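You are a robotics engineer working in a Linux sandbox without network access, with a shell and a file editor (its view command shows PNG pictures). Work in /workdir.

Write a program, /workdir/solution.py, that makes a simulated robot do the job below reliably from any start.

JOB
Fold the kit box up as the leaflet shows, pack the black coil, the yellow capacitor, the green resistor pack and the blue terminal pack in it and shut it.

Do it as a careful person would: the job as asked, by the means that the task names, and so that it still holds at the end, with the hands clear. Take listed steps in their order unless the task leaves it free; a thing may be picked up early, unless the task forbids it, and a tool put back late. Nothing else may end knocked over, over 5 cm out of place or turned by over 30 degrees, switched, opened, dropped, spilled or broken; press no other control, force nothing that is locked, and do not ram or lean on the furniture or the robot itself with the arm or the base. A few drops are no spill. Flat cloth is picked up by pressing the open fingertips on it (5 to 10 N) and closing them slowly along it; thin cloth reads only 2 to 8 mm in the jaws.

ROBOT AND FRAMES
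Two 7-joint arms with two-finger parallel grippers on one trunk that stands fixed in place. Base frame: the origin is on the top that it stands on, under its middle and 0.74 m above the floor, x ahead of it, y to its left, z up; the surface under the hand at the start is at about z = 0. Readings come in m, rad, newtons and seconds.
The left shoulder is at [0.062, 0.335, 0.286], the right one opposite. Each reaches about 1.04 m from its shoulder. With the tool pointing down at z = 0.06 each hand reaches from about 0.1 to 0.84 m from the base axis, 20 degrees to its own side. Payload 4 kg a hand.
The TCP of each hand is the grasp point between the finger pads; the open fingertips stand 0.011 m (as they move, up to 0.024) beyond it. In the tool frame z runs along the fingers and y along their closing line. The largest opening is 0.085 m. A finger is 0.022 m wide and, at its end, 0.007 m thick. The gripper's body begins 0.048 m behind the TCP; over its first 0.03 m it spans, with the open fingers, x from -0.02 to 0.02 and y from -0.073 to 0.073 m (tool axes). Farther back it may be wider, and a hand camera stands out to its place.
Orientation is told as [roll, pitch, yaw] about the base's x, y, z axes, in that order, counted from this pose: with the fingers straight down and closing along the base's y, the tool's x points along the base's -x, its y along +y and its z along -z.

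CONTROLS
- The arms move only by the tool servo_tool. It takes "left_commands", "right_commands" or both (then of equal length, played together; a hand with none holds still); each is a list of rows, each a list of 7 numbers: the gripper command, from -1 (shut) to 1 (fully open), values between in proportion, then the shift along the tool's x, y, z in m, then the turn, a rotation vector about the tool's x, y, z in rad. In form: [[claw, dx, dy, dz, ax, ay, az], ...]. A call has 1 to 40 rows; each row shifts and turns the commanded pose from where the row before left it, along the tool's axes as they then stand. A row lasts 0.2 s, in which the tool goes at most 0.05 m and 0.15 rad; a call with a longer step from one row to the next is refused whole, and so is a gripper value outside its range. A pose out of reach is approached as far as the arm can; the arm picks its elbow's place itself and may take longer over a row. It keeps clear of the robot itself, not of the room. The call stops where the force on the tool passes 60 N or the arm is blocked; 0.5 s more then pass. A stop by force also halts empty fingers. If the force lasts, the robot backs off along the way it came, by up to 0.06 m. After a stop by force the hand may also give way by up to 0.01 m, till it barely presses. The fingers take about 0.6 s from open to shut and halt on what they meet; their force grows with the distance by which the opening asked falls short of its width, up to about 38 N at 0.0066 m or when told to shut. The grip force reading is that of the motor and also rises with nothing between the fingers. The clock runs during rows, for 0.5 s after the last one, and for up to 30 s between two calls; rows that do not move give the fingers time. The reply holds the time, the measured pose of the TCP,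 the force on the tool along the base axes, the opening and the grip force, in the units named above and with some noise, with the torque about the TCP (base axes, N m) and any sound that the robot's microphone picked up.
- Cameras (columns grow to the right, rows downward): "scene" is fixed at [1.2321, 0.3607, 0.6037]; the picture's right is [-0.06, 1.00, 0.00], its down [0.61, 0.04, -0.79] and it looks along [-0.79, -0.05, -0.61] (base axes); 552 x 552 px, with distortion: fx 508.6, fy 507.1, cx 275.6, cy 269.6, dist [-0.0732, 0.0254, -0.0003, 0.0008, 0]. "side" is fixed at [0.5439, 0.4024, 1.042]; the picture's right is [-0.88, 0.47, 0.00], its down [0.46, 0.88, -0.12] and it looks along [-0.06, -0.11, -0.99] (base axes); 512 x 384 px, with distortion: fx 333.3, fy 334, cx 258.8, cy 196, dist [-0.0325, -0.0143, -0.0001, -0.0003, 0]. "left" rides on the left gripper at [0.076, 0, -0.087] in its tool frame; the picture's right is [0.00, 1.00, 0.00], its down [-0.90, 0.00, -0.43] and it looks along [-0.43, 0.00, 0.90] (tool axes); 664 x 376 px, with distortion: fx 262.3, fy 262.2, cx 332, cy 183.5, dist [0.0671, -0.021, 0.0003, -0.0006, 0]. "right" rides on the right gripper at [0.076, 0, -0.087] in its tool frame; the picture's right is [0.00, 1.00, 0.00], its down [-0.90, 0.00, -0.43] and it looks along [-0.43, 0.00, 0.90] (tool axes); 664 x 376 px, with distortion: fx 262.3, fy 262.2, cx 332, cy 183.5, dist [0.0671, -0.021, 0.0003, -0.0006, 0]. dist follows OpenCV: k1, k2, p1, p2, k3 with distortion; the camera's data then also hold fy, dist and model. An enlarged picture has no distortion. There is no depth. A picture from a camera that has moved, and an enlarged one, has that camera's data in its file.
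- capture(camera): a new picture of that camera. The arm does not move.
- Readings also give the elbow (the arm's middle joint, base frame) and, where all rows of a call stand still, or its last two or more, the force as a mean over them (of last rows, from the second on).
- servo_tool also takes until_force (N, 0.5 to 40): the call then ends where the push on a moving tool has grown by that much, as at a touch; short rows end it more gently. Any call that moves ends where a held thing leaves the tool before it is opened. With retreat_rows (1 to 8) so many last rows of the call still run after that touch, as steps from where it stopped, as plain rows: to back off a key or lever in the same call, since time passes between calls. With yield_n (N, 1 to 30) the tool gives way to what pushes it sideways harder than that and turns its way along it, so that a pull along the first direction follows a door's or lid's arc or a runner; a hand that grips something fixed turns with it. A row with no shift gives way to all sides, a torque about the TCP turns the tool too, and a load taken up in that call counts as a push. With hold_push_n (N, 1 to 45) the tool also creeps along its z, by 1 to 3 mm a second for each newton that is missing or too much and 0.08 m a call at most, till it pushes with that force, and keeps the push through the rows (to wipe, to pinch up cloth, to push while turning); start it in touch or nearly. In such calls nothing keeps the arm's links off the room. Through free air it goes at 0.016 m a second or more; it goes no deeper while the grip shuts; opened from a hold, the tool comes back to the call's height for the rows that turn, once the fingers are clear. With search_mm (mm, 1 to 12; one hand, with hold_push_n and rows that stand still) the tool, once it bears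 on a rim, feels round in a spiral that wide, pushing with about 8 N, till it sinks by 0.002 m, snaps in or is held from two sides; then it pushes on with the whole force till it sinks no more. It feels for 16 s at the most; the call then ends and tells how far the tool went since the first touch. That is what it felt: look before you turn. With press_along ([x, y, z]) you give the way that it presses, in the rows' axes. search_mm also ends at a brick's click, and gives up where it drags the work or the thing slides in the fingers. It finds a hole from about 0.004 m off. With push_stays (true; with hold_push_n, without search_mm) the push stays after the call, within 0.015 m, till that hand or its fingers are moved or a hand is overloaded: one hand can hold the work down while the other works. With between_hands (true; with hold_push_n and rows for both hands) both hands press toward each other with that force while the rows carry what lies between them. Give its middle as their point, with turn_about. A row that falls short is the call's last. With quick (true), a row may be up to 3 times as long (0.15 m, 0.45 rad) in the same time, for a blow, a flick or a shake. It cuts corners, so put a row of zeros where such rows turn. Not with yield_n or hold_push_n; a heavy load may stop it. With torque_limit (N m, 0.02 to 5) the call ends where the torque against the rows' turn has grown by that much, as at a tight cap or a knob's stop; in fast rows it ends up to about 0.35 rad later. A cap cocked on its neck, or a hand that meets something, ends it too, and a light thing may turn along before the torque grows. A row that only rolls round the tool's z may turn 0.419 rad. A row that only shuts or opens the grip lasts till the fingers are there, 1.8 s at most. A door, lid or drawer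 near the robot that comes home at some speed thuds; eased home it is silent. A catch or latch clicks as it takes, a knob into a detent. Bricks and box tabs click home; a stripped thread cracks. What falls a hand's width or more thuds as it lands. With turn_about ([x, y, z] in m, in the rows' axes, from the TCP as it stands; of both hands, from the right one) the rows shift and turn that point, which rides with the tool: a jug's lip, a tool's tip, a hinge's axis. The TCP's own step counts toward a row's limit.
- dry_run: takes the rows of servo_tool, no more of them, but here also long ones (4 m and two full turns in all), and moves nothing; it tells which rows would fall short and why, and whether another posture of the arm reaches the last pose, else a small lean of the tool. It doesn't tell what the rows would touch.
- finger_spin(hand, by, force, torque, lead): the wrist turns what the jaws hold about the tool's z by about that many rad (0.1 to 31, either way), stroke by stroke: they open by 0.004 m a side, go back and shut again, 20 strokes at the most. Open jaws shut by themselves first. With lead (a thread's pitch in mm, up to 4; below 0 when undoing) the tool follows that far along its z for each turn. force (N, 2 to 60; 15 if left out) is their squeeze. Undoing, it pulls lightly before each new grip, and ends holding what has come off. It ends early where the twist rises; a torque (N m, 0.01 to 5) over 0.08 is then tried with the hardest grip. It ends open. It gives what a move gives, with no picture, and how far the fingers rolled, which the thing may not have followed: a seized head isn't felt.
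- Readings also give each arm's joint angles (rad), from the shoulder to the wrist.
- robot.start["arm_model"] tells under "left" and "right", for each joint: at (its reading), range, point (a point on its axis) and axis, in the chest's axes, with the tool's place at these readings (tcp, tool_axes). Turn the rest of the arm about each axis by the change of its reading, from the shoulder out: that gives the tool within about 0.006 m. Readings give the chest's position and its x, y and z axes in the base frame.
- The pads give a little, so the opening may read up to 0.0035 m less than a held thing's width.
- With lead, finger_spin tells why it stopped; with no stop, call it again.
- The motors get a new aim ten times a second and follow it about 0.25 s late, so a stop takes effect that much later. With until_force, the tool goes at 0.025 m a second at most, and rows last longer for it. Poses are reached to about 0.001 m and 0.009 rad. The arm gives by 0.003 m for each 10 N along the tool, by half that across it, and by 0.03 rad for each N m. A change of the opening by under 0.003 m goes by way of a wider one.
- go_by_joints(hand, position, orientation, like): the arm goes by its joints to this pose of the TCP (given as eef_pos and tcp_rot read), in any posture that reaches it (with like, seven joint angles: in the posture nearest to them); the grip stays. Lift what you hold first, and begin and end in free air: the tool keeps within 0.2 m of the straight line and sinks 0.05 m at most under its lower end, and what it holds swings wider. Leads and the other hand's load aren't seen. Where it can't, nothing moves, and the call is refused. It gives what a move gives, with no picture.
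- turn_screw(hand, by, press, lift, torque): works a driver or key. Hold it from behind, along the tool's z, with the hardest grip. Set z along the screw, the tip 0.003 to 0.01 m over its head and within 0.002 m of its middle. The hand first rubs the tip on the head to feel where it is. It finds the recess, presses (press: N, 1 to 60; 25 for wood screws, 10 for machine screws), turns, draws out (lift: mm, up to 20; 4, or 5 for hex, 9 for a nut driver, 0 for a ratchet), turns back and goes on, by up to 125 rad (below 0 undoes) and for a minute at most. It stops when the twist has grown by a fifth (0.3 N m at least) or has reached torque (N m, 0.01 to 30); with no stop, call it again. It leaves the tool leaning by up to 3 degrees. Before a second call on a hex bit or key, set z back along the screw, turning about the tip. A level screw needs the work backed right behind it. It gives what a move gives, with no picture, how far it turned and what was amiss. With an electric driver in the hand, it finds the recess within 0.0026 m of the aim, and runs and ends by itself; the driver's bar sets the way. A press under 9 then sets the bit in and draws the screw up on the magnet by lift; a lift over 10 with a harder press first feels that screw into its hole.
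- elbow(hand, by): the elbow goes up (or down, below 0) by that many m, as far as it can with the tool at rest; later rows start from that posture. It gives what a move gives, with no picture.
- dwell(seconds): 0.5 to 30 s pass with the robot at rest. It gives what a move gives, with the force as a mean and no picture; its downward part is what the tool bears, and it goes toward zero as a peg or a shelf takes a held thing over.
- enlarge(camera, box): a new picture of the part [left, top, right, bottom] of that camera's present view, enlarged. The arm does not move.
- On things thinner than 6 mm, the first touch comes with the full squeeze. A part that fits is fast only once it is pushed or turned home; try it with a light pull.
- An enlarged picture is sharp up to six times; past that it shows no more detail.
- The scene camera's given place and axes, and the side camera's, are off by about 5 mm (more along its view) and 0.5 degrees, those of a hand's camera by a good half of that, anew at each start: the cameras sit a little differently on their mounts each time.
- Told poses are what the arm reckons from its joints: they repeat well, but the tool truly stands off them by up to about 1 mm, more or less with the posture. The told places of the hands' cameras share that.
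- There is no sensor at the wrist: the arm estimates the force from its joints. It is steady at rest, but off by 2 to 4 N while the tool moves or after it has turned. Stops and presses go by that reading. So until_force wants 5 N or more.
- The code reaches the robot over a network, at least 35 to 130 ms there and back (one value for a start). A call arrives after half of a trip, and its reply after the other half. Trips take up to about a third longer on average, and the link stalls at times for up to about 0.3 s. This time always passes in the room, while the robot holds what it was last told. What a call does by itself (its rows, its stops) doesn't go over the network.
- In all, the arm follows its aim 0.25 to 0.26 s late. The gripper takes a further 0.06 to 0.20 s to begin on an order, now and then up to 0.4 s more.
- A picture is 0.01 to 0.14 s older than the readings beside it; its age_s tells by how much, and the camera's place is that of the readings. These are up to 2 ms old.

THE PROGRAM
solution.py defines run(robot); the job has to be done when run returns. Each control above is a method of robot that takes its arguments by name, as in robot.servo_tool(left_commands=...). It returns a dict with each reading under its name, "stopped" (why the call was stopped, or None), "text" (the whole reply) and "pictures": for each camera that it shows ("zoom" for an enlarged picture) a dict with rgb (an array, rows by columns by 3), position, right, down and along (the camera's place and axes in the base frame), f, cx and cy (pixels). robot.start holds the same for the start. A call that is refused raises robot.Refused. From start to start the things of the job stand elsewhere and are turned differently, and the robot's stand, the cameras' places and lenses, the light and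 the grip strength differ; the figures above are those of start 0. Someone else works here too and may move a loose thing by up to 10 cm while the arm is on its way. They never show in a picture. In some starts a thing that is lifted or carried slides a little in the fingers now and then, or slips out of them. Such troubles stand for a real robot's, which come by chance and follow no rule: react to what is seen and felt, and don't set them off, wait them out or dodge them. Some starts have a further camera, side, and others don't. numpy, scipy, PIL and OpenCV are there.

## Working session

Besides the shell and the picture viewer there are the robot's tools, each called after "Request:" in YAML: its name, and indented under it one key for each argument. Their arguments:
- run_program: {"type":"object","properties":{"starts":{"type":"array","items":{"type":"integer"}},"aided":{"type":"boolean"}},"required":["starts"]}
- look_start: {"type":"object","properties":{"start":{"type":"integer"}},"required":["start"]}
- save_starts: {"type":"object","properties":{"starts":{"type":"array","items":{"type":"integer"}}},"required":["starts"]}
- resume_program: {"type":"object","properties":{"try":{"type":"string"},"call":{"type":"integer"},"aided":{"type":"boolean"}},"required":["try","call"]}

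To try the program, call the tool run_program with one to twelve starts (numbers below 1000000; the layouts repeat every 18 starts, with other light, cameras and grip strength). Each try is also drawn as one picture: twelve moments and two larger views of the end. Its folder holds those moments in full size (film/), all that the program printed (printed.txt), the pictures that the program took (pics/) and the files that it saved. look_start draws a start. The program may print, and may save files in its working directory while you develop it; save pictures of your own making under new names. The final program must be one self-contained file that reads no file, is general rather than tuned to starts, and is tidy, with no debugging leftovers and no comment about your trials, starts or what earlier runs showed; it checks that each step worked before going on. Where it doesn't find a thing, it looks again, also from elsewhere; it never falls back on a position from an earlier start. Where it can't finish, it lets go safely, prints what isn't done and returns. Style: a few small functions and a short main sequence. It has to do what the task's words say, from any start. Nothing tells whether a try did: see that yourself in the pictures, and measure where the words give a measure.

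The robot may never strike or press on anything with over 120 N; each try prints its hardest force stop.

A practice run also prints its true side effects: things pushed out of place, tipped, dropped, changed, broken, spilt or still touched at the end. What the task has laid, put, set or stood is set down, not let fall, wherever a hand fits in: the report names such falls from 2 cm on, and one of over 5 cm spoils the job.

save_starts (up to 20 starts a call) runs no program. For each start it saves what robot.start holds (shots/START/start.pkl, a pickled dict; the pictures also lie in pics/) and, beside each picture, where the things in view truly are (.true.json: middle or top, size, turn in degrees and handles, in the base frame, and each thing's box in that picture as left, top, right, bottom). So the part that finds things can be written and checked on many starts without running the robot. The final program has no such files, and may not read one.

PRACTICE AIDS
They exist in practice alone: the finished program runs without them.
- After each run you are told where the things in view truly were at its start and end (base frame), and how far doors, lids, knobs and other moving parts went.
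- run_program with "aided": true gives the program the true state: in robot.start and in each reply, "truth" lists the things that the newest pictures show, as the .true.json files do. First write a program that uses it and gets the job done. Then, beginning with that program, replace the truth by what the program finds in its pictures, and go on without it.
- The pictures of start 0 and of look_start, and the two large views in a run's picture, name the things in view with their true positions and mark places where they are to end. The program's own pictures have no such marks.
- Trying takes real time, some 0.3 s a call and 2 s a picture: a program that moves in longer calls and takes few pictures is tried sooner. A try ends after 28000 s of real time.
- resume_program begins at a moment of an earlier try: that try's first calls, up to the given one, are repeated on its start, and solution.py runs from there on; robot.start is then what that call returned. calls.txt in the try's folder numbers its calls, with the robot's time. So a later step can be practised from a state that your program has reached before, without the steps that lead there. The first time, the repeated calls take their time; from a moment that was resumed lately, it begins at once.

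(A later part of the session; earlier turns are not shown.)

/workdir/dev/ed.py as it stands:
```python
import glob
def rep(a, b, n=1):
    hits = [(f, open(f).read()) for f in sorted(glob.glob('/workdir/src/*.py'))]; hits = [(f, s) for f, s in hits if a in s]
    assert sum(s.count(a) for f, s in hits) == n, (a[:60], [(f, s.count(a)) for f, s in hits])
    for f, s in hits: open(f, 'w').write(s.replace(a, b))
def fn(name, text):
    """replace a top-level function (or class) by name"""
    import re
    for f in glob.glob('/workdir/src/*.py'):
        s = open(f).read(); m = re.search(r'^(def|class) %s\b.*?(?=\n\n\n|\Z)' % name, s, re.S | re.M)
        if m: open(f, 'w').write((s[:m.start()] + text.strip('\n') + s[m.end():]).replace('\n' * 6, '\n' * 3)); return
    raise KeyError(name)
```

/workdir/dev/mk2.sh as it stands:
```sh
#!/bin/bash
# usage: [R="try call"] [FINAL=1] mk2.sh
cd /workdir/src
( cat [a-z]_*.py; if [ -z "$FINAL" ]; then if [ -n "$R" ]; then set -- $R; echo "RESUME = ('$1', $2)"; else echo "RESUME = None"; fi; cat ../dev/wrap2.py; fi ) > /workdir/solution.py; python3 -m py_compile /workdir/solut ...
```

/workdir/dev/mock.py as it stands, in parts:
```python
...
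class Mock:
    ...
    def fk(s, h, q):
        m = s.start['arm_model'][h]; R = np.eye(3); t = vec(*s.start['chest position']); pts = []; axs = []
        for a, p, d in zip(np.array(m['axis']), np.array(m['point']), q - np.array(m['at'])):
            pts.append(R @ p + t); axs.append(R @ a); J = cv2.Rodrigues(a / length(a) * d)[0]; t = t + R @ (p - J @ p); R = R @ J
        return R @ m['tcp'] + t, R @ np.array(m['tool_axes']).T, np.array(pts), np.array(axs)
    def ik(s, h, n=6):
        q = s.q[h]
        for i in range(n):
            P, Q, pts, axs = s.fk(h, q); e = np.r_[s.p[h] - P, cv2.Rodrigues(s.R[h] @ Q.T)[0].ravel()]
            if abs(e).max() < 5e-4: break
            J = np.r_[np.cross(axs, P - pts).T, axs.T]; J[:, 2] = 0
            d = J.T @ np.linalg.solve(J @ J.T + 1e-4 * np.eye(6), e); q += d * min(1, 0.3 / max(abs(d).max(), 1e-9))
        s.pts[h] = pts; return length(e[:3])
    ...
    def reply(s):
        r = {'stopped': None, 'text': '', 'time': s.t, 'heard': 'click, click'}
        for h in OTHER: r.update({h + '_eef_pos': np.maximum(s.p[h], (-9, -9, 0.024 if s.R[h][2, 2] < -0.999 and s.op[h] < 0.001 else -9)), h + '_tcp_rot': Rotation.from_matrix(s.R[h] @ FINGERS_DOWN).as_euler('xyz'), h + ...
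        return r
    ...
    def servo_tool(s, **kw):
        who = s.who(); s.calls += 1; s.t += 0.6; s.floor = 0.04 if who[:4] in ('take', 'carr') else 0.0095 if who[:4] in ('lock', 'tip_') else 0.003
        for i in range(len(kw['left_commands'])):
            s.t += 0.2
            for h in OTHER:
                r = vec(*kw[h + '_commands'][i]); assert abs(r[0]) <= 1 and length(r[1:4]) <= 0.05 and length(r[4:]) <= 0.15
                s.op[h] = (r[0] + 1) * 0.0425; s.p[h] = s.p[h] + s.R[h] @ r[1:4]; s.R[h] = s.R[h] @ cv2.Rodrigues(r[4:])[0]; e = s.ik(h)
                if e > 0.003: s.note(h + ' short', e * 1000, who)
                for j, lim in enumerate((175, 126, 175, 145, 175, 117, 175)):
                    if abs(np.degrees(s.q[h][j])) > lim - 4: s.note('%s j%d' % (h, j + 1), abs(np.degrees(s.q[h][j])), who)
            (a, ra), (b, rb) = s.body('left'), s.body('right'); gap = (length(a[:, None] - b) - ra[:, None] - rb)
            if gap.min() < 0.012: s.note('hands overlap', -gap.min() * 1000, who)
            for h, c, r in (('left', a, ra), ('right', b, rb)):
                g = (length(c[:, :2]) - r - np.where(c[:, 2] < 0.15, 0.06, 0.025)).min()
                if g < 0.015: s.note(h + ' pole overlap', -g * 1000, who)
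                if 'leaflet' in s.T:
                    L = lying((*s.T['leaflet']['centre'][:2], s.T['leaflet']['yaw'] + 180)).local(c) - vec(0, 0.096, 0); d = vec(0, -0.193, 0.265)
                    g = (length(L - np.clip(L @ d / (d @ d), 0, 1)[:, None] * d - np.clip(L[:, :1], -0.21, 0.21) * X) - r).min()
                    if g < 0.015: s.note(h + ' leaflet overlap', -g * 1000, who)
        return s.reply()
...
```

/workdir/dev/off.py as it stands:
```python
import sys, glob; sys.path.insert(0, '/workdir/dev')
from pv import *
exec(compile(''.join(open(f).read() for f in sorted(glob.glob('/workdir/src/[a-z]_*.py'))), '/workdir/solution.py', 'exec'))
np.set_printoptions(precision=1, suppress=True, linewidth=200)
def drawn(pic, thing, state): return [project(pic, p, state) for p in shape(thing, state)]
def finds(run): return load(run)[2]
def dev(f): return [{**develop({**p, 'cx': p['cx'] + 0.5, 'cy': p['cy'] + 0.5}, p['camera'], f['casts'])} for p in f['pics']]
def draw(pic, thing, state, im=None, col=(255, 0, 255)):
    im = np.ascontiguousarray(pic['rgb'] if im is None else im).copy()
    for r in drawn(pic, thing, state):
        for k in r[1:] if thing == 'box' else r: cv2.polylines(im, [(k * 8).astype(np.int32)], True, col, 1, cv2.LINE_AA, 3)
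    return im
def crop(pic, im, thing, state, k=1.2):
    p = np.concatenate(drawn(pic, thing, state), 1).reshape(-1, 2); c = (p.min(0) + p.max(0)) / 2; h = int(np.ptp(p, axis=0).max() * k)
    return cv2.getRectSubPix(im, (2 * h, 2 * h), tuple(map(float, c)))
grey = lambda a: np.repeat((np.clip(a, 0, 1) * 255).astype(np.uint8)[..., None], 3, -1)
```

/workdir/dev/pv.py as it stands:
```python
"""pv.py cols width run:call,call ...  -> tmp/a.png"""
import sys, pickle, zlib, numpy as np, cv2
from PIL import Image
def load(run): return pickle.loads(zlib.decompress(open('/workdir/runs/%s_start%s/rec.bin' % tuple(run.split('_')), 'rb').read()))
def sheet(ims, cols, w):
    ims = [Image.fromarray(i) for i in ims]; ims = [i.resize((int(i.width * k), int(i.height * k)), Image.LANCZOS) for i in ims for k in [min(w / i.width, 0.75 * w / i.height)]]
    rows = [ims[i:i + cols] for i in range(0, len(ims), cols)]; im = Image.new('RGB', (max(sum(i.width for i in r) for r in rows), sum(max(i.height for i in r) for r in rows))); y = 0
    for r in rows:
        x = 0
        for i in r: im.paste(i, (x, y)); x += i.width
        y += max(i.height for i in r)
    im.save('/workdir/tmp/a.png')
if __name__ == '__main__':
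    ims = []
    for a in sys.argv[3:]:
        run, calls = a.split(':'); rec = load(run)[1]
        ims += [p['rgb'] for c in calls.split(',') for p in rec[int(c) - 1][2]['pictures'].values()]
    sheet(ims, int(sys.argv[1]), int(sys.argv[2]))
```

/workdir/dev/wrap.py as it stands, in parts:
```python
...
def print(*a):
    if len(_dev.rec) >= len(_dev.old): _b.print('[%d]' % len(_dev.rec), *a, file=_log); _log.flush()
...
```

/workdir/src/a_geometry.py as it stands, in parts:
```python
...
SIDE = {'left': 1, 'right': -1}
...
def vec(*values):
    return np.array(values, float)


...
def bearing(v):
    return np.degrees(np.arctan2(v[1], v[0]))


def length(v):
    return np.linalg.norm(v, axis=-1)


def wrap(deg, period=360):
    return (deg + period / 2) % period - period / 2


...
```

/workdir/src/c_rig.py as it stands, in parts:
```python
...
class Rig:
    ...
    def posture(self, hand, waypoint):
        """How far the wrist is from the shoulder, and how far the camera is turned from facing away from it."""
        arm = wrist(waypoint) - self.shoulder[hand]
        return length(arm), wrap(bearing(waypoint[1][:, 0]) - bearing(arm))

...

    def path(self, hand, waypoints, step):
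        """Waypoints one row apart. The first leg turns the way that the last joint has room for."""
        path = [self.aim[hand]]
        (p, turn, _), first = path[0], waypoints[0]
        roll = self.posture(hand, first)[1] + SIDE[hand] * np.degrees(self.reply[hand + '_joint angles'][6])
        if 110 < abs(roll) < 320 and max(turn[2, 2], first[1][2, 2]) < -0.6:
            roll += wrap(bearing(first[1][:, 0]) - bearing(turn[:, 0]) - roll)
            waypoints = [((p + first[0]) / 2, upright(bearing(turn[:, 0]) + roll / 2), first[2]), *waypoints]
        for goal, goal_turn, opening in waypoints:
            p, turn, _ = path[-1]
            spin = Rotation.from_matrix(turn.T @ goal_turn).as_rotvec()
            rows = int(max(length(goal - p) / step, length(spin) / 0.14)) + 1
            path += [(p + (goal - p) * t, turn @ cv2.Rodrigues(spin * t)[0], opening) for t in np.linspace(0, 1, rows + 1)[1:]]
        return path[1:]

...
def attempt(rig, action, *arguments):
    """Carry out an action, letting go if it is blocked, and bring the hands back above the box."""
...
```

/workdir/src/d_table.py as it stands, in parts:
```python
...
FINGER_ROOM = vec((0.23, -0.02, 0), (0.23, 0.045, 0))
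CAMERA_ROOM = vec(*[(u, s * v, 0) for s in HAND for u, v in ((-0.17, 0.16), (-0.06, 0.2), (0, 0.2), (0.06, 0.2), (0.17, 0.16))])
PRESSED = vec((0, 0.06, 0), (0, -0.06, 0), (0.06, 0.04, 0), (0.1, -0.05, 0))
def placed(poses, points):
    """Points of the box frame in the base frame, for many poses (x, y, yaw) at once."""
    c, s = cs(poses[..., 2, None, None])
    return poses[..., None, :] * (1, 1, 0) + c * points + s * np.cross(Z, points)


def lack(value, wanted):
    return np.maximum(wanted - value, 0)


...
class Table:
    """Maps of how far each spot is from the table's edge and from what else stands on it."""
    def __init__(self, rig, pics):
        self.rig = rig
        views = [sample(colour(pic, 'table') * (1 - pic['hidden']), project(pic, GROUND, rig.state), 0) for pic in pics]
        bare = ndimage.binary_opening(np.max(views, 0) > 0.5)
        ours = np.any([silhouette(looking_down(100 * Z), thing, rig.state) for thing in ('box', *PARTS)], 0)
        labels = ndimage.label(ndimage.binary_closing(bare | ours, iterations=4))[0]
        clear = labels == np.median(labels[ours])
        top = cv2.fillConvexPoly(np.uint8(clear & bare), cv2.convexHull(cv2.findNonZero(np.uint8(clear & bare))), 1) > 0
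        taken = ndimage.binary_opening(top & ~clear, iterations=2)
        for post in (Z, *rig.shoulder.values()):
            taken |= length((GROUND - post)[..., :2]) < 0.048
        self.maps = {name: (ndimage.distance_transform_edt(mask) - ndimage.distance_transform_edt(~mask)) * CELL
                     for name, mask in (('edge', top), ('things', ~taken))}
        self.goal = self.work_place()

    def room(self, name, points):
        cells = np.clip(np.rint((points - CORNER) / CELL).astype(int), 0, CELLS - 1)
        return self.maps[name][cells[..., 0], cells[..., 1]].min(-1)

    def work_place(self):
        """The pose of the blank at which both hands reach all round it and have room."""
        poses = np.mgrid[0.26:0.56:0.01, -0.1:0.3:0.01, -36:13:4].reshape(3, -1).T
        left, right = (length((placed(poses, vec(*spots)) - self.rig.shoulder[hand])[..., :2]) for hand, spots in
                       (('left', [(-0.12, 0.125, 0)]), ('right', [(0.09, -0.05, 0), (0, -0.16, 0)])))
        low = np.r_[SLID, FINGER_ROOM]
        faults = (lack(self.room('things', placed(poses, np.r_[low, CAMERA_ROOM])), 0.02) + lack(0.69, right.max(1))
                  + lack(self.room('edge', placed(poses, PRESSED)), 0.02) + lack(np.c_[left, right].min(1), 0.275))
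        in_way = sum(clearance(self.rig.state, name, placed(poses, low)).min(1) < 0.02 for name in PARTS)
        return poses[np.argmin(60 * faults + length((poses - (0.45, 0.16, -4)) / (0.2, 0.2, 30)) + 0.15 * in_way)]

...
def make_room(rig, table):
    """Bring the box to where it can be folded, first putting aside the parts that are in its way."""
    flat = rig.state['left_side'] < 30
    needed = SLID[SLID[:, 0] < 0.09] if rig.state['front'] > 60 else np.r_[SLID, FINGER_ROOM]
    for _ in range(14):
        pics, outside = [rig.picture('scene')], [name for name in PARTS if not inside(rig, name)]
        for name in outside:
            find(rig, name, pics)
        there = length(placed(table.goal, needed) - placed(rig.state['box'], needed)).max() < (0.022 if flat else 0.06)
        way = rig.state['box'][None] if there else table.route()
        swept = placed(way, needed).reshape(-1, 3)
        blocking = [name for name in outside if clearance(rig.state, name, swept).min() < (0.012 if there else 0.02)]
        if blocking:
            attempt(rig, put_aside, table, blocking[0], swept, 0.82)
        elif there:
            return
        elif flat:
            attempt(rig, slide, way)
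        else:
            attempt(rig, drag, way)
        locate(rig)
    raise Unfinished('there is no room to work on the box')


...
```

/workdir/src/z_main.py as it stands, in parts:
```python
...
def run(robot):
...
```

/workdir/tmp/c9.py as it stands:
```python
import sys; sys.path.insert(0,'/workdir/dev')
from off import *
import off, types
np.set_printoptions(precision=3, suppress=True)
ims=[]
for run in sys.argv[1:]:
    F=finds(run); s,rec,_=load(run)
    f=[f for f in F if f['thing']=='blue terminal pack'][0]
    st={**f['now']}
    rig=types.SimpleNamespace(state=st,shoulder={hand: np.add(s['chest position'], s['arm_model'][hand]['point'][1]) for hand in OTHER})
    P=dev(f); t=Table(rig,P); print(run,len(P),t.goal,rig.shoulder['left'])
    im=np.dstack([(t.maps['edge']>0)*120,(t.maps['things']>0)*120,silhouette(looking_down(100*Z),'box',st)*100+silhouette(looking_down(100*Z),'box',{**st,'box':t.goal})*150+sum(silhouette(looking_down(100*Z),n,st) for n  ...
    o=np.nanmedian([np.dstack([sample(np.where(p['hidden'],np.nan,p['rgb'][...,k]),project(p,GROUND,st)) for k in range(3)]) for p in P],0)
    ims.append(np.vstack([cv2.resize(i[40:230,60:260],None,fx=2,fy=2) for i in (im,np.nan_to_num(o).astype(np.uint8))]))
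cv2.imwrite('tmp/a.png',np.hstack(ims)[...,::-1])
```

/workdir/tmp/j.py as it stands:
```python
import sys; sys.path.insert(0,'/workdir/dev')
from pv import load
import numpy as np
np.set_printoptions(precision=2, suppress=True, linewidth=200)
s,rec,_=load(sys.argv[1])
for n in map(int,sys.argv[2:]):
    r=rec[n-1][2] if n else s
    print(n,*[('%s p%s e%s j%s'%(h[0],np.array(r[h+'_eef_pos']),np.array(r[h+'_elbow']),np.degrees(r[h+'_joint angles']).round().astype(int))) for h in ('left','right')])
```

```bash
cd /workdir; python3 - <<'E'
s=open('dev/mock.py').read()
s=s.replace("axs.T]; J[:, 2] = 0","axs.T]")
open('dev/mock.py','w').write(s)
E
cd src; PYTHONPATH=../dev python3 - <<'E'
from ed import *
rep("""        taken = ndimage.binary_opening(top & ~clear, iterations=2)
""","""        odd = ndimage.binary_opening(top & ~clear, iterations=2)
        taken = ndimage.binary_propagation(odd & ndimage.binary_erosion(top, iterations=12), mask=odd)
        top &= taken | ~odd  # odd patches that only skirt the edge are floor
""")
rep("""    for _ in range(14):
        pics, outside""","""    near = 0.022 if flat else 0.08
    for _ in range(14):
        pics, outside""")
rep("< (0.022 if flat else 0.06)","< near")
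rep("""            attempt(rig, slide, way)
""","""            attempt(rig, slide, way)
            near *= 1.2
""")
E
cd ..; python3 dev/mock.py 14 17 0 9;  python3 tmp/j.py 047_200 8 13 133 150 256 263 270
```

```text
14  goal [  0.3    0.01 -36.  ] black r 151>136/25 [ 0.33  -0.405] green r 126>112/15 [ 0.285 -0.51 ] blue  r 66>61/-15 [ 0.33 -0.6 ] slid [  0.232  -0.061 -79.422] slid [  0.3    0.01 -36.  ] black r -14>-79/0 [0.306 0.072] yello r -170>154/35 [ 0.33 -0.24] yello r -26>-79/0 [ 0.333 -0.035] green r -68>11/0 [0.279 0.011] blue  r -43>11/0 [0.377 0.032] 
    533 s, 150 calls, 133 pics, cpu 23; take right j4 151, take right pole overlap -3, carry right pole overlap -3, carry right j4 156, hover hands overlap 7, pinned right j7 221, hook right j7 215, bend_side right j7 215, hover right j7 440, hook right j4 141, bend_ears right j7 240, bend_ears left j4 141, bend_ears right pole overlap -10, roll_inner_w right j7 225, roll_inner_w right j4 145, lock_tabs right j7 214, wall right j7 214, tip_tray right j7 254, crease_back right j7 254, crease_back left j6 135, crease_wings left j6 147, crease_wings right j7 254, crease_wings left pole overlap -10, set_tray_dow left j6 135, set_tray_dow right j7 248, carry right j7 465, set_down right j7 453, rise right j7 447, not_packed right j7 236, not_packed right j6 157, take right j6 171, take right j3 184, take right j2 139, carry right j2 134, carry right j3 197, carry right j6 195, set_down right j2 131, set_down right j3 207, set_down right j6 205, rise right j3 191, rise right j6 185, hover right j3 190, hover right j6 176, take right j7 444, tuck_wings right j6 136, tuck_wings right j7 225, tuck_wings right j4 146, tuck_flap right j4 145, tuck_flap right j6 145, tuck_flap right j7 180, tuck_flap hands overlap 44
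17  goal [  0.48   0.23 -20.  ] black l -7>-3/0 [0.75 0.3 ] green l -76>-71/15 [0.75 0.  ] slid [  0.48   0.23 -20.  ] black l -5>-70/0 [0.474 0.274] yello l -67>-70/15 [0.515 0.167] green l -38>19/15 [0.453 0.202] blue  l -65>-67/25 [0.69  0.075] blue  l -68>18/0 [0.547 0.229] 
    436 s, 136 calls, 118 pics, cpu 21; raise_front hands overlap 1, tip_tray left j6 129, crease_back left j6 137, crease_wings left j6 145, set_tray_dow left j6 144, tuck_wings hands overlap 43, tuck_wings right short 5, tuck_flap hands overlap 61, hover hands overlap 41
0  goal [ 0.47  0.21 -8.  ] yello l 16>13/0 [ 0.615 -0.015] slid [ 0.47  0.21 -8.  ] black l -5>-53/0 [0.458 0.252] yello l 12>-53/0 [0.529 0.162] green l -17>37/15 [0.461 0.177] blue  l 58>37/0 [0.541 0.234] 
    386 s, 120 calls, 105 pics, cpu 20; crease_back left j6 123, crease_wings left j6 135, set_tray_dow left j6 130, tuck_flap hands overlap 45, hover hands overlap 28
9  goal [0.46 0.21 0.  ] black l -7>-5/15 [0.72 0.09] yello l 52>45/0 [0.735 0.33 ] slid [0.46 0.21 0.  ] black l -18>-45/0 [0.426 0.247] yello l 47>-45/0 [0.506 0.167] green l 79>45/0 [0.433 0.172] blue  l -40>45/15 [0.502 0.239] 
    409 s, 130 calls, 111 pics, cpu 20; slide right leaflet overlap -9, tip_tray right leaflet overlap -13, crease_back right leaflet overlap -13, crease_back left j6 124, crease_wings left j6 138, crease_wings right leaflet overlap -13, set_tray_dow left j6 129, tuck_flap hands overlap 37, hover hands overlap 34
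8 l p[0.45 0.31 0.31] e[0.15 0.27 0.69] j[  38   14   45   94  -10   77 -102] r p[ 0.45 -0.01  0.31] e[ 0.18 -0.18  0.66] j[  53   28   23   71  -10   83 -121]
13 l p[0.45 0.31 0.31] e[0.15 0.27 0.69] j[  38   14   45   94  -10   77 -102] r p[ 0.45 -0.01  0.31] e[ 0.18 -0.18  0.66] j[  53   28   23   71  -10   83 -121]
133 l p[0.28 0.38 0.12] e[0.29 0.65 0.43] j[-53  70   4 104 -32  98  66] r p[0.56 0.13 0.04] e[ 0.4  -0.14  0.43] j[  30   70    7   45  -42   76 -112]
150 l p[0.35 0.34 0.33] e[0.22 0.51 0.63] j[-48  36 -10  99 -36 108 -61] r p[0.56 0.13 0.04] e[ 0.41 -0.14  0.43] j[  30   70    7   45  -42   76 -112]
256 l p[0.4  0.33 0.2 ] e[0.11 0.45 0.69] j[-65  18 -53 123 -15  42  54] r p[0.16 0.16 0.13] e[ 0.12 -0.09  0.63] j[ 78  36  -2  91   1  54 -83]
263 l p[0.48 0.24 0.11] e[0.27 0.5  0.61] j[-37  40 -39 114 -12  30  28] r p[0.47 0.08 0.11] e[ 0.31 -0.24  0.61] j[ 21  39 -22 105 -17  12 -16]
270 l p[0.55 0.16 0.12] e[0.33 0.23 0.59] j[  23   43    7   78   -7   65 -100] r p[0.32 0.15 0.11] e[ 0.11 -0.06  0.6 ] j[ 81  41   6  94  37  46 -17]
```

```bash
cd /workdir; cat > tmp/ik2.py <<'E'
import pickle, numpy as np
np.set_printoptions(precision=3,suppress=True,linewidth=200)
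D=pickle.load(open('/workdir/tmp/ik.pkl','rb')); y=np.array([d[5] for d in D])
lo=np.radians([-175,-126,-175,2,-175,-117,-175]); hi=np.radians([175,126,175,145,175,117,175]); mid=(lo+hi)/2; half=(hi-lo)/2
def reg(name,F):
    F=np.array(F); w=np.ones(len(y))
    for _ in range(10):
        c=np.linalg.lstsq(F*w[:,None],y*w,rcond=None)[0]; w=1/np.sqrt(np.maximum(abs(y-F@c),0.005))
    print(name,c.round(4),np.degrees(np.percentile(abs(y-F@c),[50,75,90,97,99])),np.degrees(abs(y-F@c).mean()))
for mg in (10,15,20,30,45):
    B=lambda q:-np.sign(q-mid)*np.maximum(0,abs(q-mid)-half+np.radians(mg))
    reg(mg,[(B(d[2])*d[3]).sum(0) for d in D])
for d in sorted(D,key=lambda d:-abs(d[5]))[:36]:
    print(d[0],d[1][0],len(d[2]),'%.0f'%np.degrees(d[5]),np.degrees(d[2][-1]).round(),np.degrees(d[2][-1]+d[3][-1]*d[5]).round(),'margin',np.degrees((half-abs(d[2]-mid)).min(0)).round()[3:])
E
python3 tmp/ik2.py
```

```text
10 [0.    0.    0.    0.296 0.    0.915 0.485] [ 0.238  0.896  1.888  3.959 21.68 ] 1.0997481911210614
15 [0.    0.    0.    0.106 0.    0.436 0.074] [ 0.239  0.894  1.896  3.927 21.582] 1.0971408822800233
20 [0.    0.    0.    0.011 0.    0.262 0.04 ] [ 0.24   0.901  1.896  3.959 21.554] 1.098147626734779
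30 [0.    0.    0.    0.063 0.    0.134 0.007] [ 0.251  0.918  1.93   4.05  21.735] 1.1166363131067405
45 [ 0.    -6.785 -0.     0.032  0.     0.023  0.003] [ 0.26   0.904  1.923  3.975 22.252] 1.1576952306440174
044_50 l 5 -88 [ 43.  38.  -8. 108.   8.  35. -57.] [  11.   42.  -55.  106.   58.   39. -102.] margin [ 37. 167.  74. 118.]
047_68 r 34 -84 [-22.  24. -26. 138.  -3.  42. 153.] [-64.  34. -81. 137.  26.  41. 115.] margin [  7. 157.  59.  19.]
047_200 l 21 -44 [-41.  12. -22. 123. -28.  46.  68.] [-68.  15. -53. 123. -19.  42.  58.] margin [ 22. 147.  59.  90.]
044_50 r 30 43 [  50.   19.   -1.  102.    1.   59. -151.] [  74.   18.   31.  103.  -12.   59. -139.] margin [ 17. 166.  58.  24.]
047_68 r 12 -39 [-12.  20. -19. 131.  12.  30. -42.] [-31.  23. -43. 131.  29.  32. -59.] margin [ 14. 163.  60.  28.]
047_207 l 21 -38 [-59.  16. -34. 121. -22.  46.  66.] [-79.  21. -60. 120. -11.  43.  54.] margin [ 24. 153.  59.  92.]
044_50 r 32 -36 [ 13.  19.  20. 135. -27.  41. 156.] [ -7.  17.  -5. 135. -17.  37. 144.] margin [ 10. 148.  57.  19.]
047_68 r 32 -31 [-39.  27. -47. 132.  11.  37. 112.] [-50.  33. -64. 132.  26.  39.  94.] margin [ 13. 164.  58.  27.]
043_46 l 21 -29 [ -1.  10.  23. 126. -38.  49.  77.] [-20.   9.   1. 126. -35.  46.  72.] margin [ 19. 137.  57.  98.]
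047_207 l 30 -29 [-44.  38.   4.  94. -36. 116. -57.] [-58.  38. -19.  93. -33. 109. -68.] margin [ 28. 131.   0.  76.]
047_68 r 16 29 [  18.   25.  -45.  101.   20.   62. -170.] [  30.   20.  -25.  102.    9.   58. -159.] margin [ 18. 150.  55.   5.]
047_89 l 16 -27 [14. 47. -6. 72.  7. 71. 10.] [  5.  49. -24.  72.  21.  72.   0.] margin [ 23. 168.  28. 164.]
043_46 l 13 -26 [-14.  22.  20. 107. -33.  75.  51.] [-28.  21.   1. 106. -28.  70.  44.] margin [ 33. 142.  42. 101.]
047_200 l 13 -24 [-16.  66.  19.  98. -66. 114. -55.] [-26.  63.   3.  97. -60. 102. -61.] margin [ 27. 109.   3. 120.]
047_200 l 30 -24 [-36.  35.   7. 100. -39. 114. -53.] [-48.  35. -10. 100. -36. 108. -61.] margin [ 23. 128.   2.  79.]
047_200 l 13 -24 [-12.  24.  22. 104. -33.  77.  53.] [-25.  23.   5. 103. -28.  73.  47.] margin [ 33. 141.  40. 109.]
043_46 l 30 -22 [-33.  34.  12. 102. -41. 113. -54.] [-44.  33.  -5. 102. -39. 108. -61.] margin [ 21. 126.   2.  79.]
047_207 l 13 -22 [-29.  26.   9. 100. -28.  77.  50.] [-41.  25.  -8.  99. -22.  74.  44.] margin [ 37. 147.  40. 104.]
047_68 r 28 22 [  25.   23.  -34.  101.   14.   60. -164.] [  35.   19.  -19.  102.    7.   59. -157.] margin [ 13. 154.  57.  11.]
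044_50 r 8 -19 [ 38.  20.  -8. 121. -15.  55. -36.] [ 27.  21. -22. 120. -10.  54. -42.] margin [ 18. 157.  62. 139.]
044_50 r 32 -19 [ 15.  30.  57. 139. -36.  57. 197.] [  7.  25.  45. 139. -32.  52. 189.] margin [  4. 139.  52. -22.]
044_50 l 8 -17 [ 20.  36. -48. 101.  32.  57. -81.] [ 14.  40. -59. 101.  40.  61. -88.] margin [ 37. 131.  60.  84.]
047_207 l 13 -16 [-27.  66.  13.  95. -61. 110. -55.] [-34.  65.   2.  95. -57. 103. -60.] margin [ 31. 114.   7. 120.]
047_68 r 30 14 [  32.   21.  -24.  101.   10.   60. -160.] [  40.   20.  -14.  102.    5.   59. -155.] margin [ 18. 150.  45.  15.]
043_46 l 18 14 [ 35.  47.  32.  76. -25.  74. -88.] [ 39.  48.  42.  76. -31.  76. -83.] margin [ 29. 131.  39.  85.]
043_46 l 13 -13 [-20.  65.  14. 102. -65. 108. -53.] [-25.  64.   6. 101. -62. 101. -56.] margin [ 23. 110.   9. 122.]
044_50 r 5 -8 [-26.  32.  -1. 122.  -8.  40. 164.] [-30.  32.  -6. 122.  -4.  40. 160.] margin [  8. 156.  77.  11.]
043_46 r 11 6 [  71.   23.   31.   99.  -13.   62. -136.] [  74.   23.   35.   99.  -15.   62. -134.] margin [ 41. 162.  35.  39.]
044_50 r 1 -6 [-29.  37.  -6. 123.  -4.  35. 160.] [-32.  37.  -9. 122.  -1.  35. 157.] margin [ 22. 171.  82.  15.]
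043_46 r 11 5 [  72.   23.   31.   99.  -13.   62. -136.] [  74.   23.   35.   99.  -15.   62. -134.] margin [ 41. 162.  35.  39.]
047_68 l 15 5 [ 33.  37. -24. 137. -21.  28. -34.] [ 35.  36. -22. 137. -24.  29. -31.] margin [  8. 154.  63.  83.]
047_200 r 17 5 [  57.   36.   23.   77.  -14.   70. -128.] [  59.   36.   26.   77.  -16.   71. -126.] margin [ 47. 161.  35.  47.]
047_207 l 16 5 [ 12.  72. -43.  28.  41.  88. -11.] [ 12.  71. -40.  28.  38.  87. -10.] margin [ 16. 134.  21.  79.]
047_200 r 18 -5 [  55.   28.   27.   71.  -12.   84. -120.] [  53.   28.   23.   71.  -10.   84. -121.] margin [ 29. 163.  15.  55.]
043_46 l 2 5 [  0.  35. -16. 132.  57.   2. -24.] [  1.  35. -16. 132.  54.   1. -21.] margin [ 13. 118. 104. 151.]
047_200 r 18 -5 [  55.   28.   26.   71.  -12.   83. -120.] [  53.   28.   23.   71.  -10.   83. -121.] margin [ 30. 163.  15.  55.]
```

```bash
cd /workdir; python3 - <<'E'
s=open('dev/mock.py').read()
s=s.replace("""        q = s.q[h]
        for i in range(n):""","""        q = s.q[h]; mid = np.radians([0, 0, 0, 73.5, 0, 0, 0]); half = np.radians([175, 126, 175, 71.5, 175, 117, 175])
        P, Q, pts, axs = s.fk(h, q); nul = np.linalg.svd(np.r_[np.cross(axs, P - pts).T, axs.T])[2][-1]
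        q -= nul * np.clip(1.5 * nul @ (np.sign(q - mid) * np.maximum(0, abs(q - mid) - half + np.radians(16))), -0.12, 0.12)
        for i in range(n):""")
s=s.replace("length(c[:, :2]) - r - np.where(c[:, 2] < 0.15, 0.06, 0.025)","length(c[:, :2] + np.outer(c[:, 2] > 0.15, (0.06, 0))) - r - np.where(c[:, 2] < 0.15, 0.06, 0.025)")
open('dev/mock.py','w').write(s)
E
cd src; PYTHONPATH=../dev python3 - <<'E'
from ed import *
rep("""        roll = self.posture(hand, first)[1] + SIDE[hand] * np.degrees(self.reply[hand + '_joint angles'][6])
        if 110 < abs(roll) < 320 and max(turn[2, 2], first[1][2, 2]) < -0.6:
            roll += wrap(bearing(first[1][:, 0]) - bearing(turn[:, 0]) - roll)
            waypoints""","""        roll = self.roll(hand, first)
        if abs(roll) > 110 and max(turn[2, 2], first[1][2, 2]) < -0.6:
            waypoints""")
rep('''    def path(self, hand, waypoints, step):
        """Waypoints one row apart. The first leg turns the way that the last joint has room for."""
''','''    def roll(self, hand, waypoint):
        """The turn about the upright to a waypoint, the long way round if the last joint has no room for the short."""
        joint = -SIDE[hand] * np.degrees(self.reply[hand + '_joint angles'][6])
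        now, then = (self.posture(hand, w)[1] for w in (self.aim[hand], waypoint))
        short = wrap(bearing(waypoint[1][:, 0]) - bearing(self.aim[hand][1][:, 0]))
        end = joint + wrap(now - joint) + short + wrap(then - now - short)
        return short - 360 * np.sign(end) * (abs(end) > 195 and abs(short) > 15)

    def path(self, hand, waypoints, step):
        """Waypoints one row apart."""
''')
E
cd ..; python3 dev/mock.py 14 17 0; sed -i 's/abs(end) > 195/abs(end) > 215/' src/c_rig.py;  python3 dev/mock.py 14
```

```text
14  goal [  0.3    0.01 -36.  ] black r 151>136/25 [ 0.33  -0.405] green r 126>112/15 [ 0.285 -0.51 ] blue  r 66>61/-15 [ 0.33 -0.6 ] slid [  0.232  -0.061 -79.422] slid [  0.3    0.01 -36.  ] black r -14>-79/0 [0.306 0.072] yello r -171>154/35 [ 0.33 -0.24] yello r -26>-79/0 [ 0.333 -0.036] green r -68>11/0 [0.279 0.011] blue  r -44>12/0 [0.377 0.032] 
    528 s, 151 calls, 133 pics, cpu 24; take right j4 142, take right pole overlap -3, carry right pole overlap -3, carry right j4 155, hover hands overlap -1, pinned right j7 190, hook right j4 142, bend_ears left j4 141, bend_ears right pole overlap -10, bend_ears right j7 179, roll_inner_w right j4 145, take right j1 176, carry right j1 189, carry right j7 173, set_down right j1 191, set_down right j7 180, rise right j1 188, hover right j1 223, hover right j7 173, tuck_wings right j1 229, tuck_wings right j4 149, tuck_wings right j7 180, tuck_flap right j1 226, tuck_flap right j4 148, tuck_flap right j7 177, tuck_flap hands overlap 31
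17  goal [  0.48   0.23 -20.  ] black l -7>-3/0 [0.75 0.3 ] green l -76>-71/15 [0.75 0.  ] slid [  0.48   0.23 -20.  ] black l -5>-70/0 [0.474 0.274] yello l -67>-70/15 [0.515 0.167] green l -38>19/15 [0.453 0.202] blue  l -65>-67/25 [0.69  0.075] blue  l -68>18/0 [0.547 0.23 ] 
    436 s, 136 calls, 118 pics, cpu 21; raise_front hands overlap 1, tip_tray left j6 126, crease_back left j6 120, crease_wings left j6 127, set_tray_dow left j6 142, tuck_wings right short 5, tuck_flap hands overlap 49, hover hands overlap 25
0  goal [ 0.47  0.21 -8.  ] yello l 16>13/0 [ 0.615 -0.015] slid [ 0.47  0.21 -8.  ] black l -5>-53/0 [0.458 0.252] yello l 12>-53/0 [0.529 0.162] green l -17>37/15 [0.461 0.177] blue  l 58>37/0 [0.541 0.234] 
    386 s, 120 calls, 105 pics, cpu 19; set_tray_dow left j6 116
14  goal [  0.3    0.01 -36.  ] black r 151>136/25 [ 0.33  -0.405] green r 126>112/15 [ 0.285 -0.51 ] blue  r 66>61/-15 [ 0.33 -0.6 ] slid [  0.232  -0.061 -79.422] slid [  0.3    0.01 -36.  ] black r -14>-79/0 [0.306 0.072] yello r -171>154/35 [ 0.33 -0.24] yello r -26>-79/0 [ 0.333 -0.036] green r -68>11/0 [0.279 0.011] blue  r -44>12/0 [0.377 0.032] 
    506 s, 149 calls, 133 pics, cpu 27; take right j7 180, take right j4 143, carry right j4 156, take right pole overlap -3, carry right pole overlap -3, hover hands overlap -1, pinned right j7 186, hook right j4 142, bend_ears left j4 141, bend_ears right pole overlap 2, roll_inner_w right j4 146, take right j1 176, carry right j1 189, carry right j7 173, set_down right j1 191, set_down right j7 180, rise right j1 188, hover right j1 223, hover right j7 173, tuck_wings right j1 229, tuck_wings right j4 149, tuck_wings right j7 180, tuck_flap right j1 226, tuck_flap right j4 148, tuck_flap right j7 177, tuck_flap hands overlap 31
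```

```bash
cd /workdir; sed -i 's/abs(end) > 215/abs(end) > 195/' src/c_rig.py; cat > tmp/g.py <<'E'
import sys; sys.path.insert(0,'/workdir/dev')
import mock; from mock import *
n=int(sys.argv[1]); g=vec(*map(float,sys.argv[2].split(',')))
Table.work_place=lambda s:g
import io,contextlib
m=Mock(n)
with contextlib.redirect_stdout(io.StringIO()): run(m)
print(n,g,', '.join('%s %s %d' % (*k, v) for k, v in m.warn.items()))
E
nproc; for g in 0.46,0.23,-12 0.46,0.24,-8 0.45,0.22,-12 0.44,0.23,-8; do python3 tmp/g.py 17 $g & done; wait
```

```text
2
17 [ 0.44  0.23 -8.  ] crease_wings left pole overlap -6, set_tray_dow left j6 120, tuck_flap hands overlap 23, hover hands overlap 8
17 [ 0.46  0.24 -8.  ] tip_tray right leaflet overlap -11, tip_tray left j6 114, crease_back right leaflet overlap -11, crease_wings right leaflet overlap -11, crease_wings left j1 201, crease_wings left j6 143, set_tray_dow left j1 200, set_tray_dow left j6 142, hover hands overlap 76, not_packed hands overlap -5, take left j1 171, tuck_wings hands overlap 87, tuck_wings left j1 171, tuck_flap hands overlap 83
17 [  0.46   0.23 -12.  ] tip_tray left j6 116, crease_wings left j6 144, crease_wings left j1 201, set_tray_dow left j1 200, set_tray_dow left j6 143, hover hands overlap 84, take left j1 171, tuck_wings hands overlap 85, tuck_wings left j1 171, tuck_flap hands overlap 84
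17 [  0.45   0.22 -12.  ] tip_tray left j6 115, crease_wings left pole overlap -5, crease_wings left j6 143, crease_wings left j1 199, set_tray_dow left j1 198, set_tray_dow left j6 141, hover hands overlap 80, take left j1 171, tuck_wings hands overlap 86, tuck_flap hands overlap 82
```

```bash
cd /workdir; for g in 0.45,0.19,-4 0.45,0.16,-4; do python3 tmp/g.py 17 $g & done; wait; for g in 0.45,0.21,-4 0.46,0.22,-4; do python3 tmp/g.py 17 $g & done; wait; python3 tmp/g.py 9 0.45,0.16,-4 & python3 tmp/g.py 17 0.45,0.23,0; wait
```

```text
17 [ 0.45  0.19 -4.  ] hook right leaflet overlap -9, tip_tray right leaflet overlap -14, crease_back right leaflet overlap -14, crease_wings right leaflet overlap -14
17 [ 0.45  0.16 -4.  ] slide right leaflet overlap -3, hover right leaflet overlap -12, hook right leaflet overlap 13, bend_side right leaflet overlap -1, bend_ears right leaflet overlap 3
17 [ 0.46  0.22 -4.  ] tip_tray right leaflet overlap -6, crease_back right leaflet overlap -6, crease_wings right leaflet overlap -6, set_tray_dow left j6 115, tuck_flap hands overlap -1
17 [ 0.45  0.21 -4.  ] tip_tray right leaflet overlap -11, crease_back right leaflet overlap -11, crease_wings right leaflet overlap -11, set_tray_dow left j6 113, tuck_flap hands overlap -6
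9 [ 0.45  0.16 -4.  ] slide right leaflet overlap -9, hook right leaflet overlap 11, bend_side right leaflet overlap -5
17 [0.45 0.23 0.  ] tip_tray right leaflet overlap 0, crease_back right leaflet overlap 0, crease_wings right leaflet overlap 0, set_tray_dow right leaflet overlap -12, tuck_flap hands overlap -7
```

```bash
cd /workdir/src; PYTHONPATH=../dev python3 - <<'E'
from ed import *
rep("(-0.06, 0.2), (0, 0.2), (0.06, 0.2)","(-0.06, 0.19), (0, 0.19), (0.06, 0.19)")
rep("""        faults = (lack(self.room('things', placed(poses, np.r_[low, CAMERA_ROOM])), 0.02) + lack(0.69, right.max(1))
                  + lack(self.room('edge', placed(poses, PRESSED)), 0.02) + lack(np.c_[left, right].min(1), 0.275))
""","""        misfit = lack(self.room('things', placed(poses, low)), 0.015) + lack(self.room('edge', placed(poses, PRESSED)), 0.015)
        faults = (10 * misfit + lack(self.room('things', placed(poses, CAMERA_ROOM)), 0.02) + lack(poses[:, 2], -4) / 600
                  + lack(0.69, right.max(1)) + lack(np.c_[left, right].min(1), 0.275))
""")
rep("-36:13:4]","-40:13:2]")
E
cd ..; python3 tmp/c9.py 047_89 044_71 040_53 047_68 044_50 043_14 047_207 047_201 047_200 047_203 040_36 038_12 2>&1 | grep "^0"
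```

```text
047_89 5 [ 0.46  0.2  -2.  ] [0.065 0.327 0.286]
044_71 5 [ 0.46  0.21 -2.  ] [0.062 0.335 0.286]
040_53 5 [0.46 0.21 0.  ] [0.065 0.328 0.286]
047_68 5 [  0.31   0.01 -36.  ] [0.063 0.335 0.286]
044_50 5 [  0.31   0.02 -34.  ] [0.062 0.335 0.286]
043_14 5 [  0.31   0.01 -36.  ] [0.064 0.333 0.286]
047_207 5 [ 0.46  0.2  -2.  ] [0.065 0.333 0.286]
047_201 5 [ 0.45  0.17 -4.  ] [0.056 0.333 0.286]
047_200 5 [ 0.45  0.16 -4.  ] [0.063 0.335 0.286]
047_203 5 [ 0.45  0.17 -4.  ] [0.062 0.335 0.286]
040_36 5 [ 0.47  0.2  -4.  ] [0.06  0.335 0.286]
038_12 5 [ 0.45  0.19 -4.  ] [0.061 0.335 0.286]
```

```bash
cd /workdir; dev/mk2.sh
```

```text
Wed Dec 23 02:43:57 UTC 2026
```

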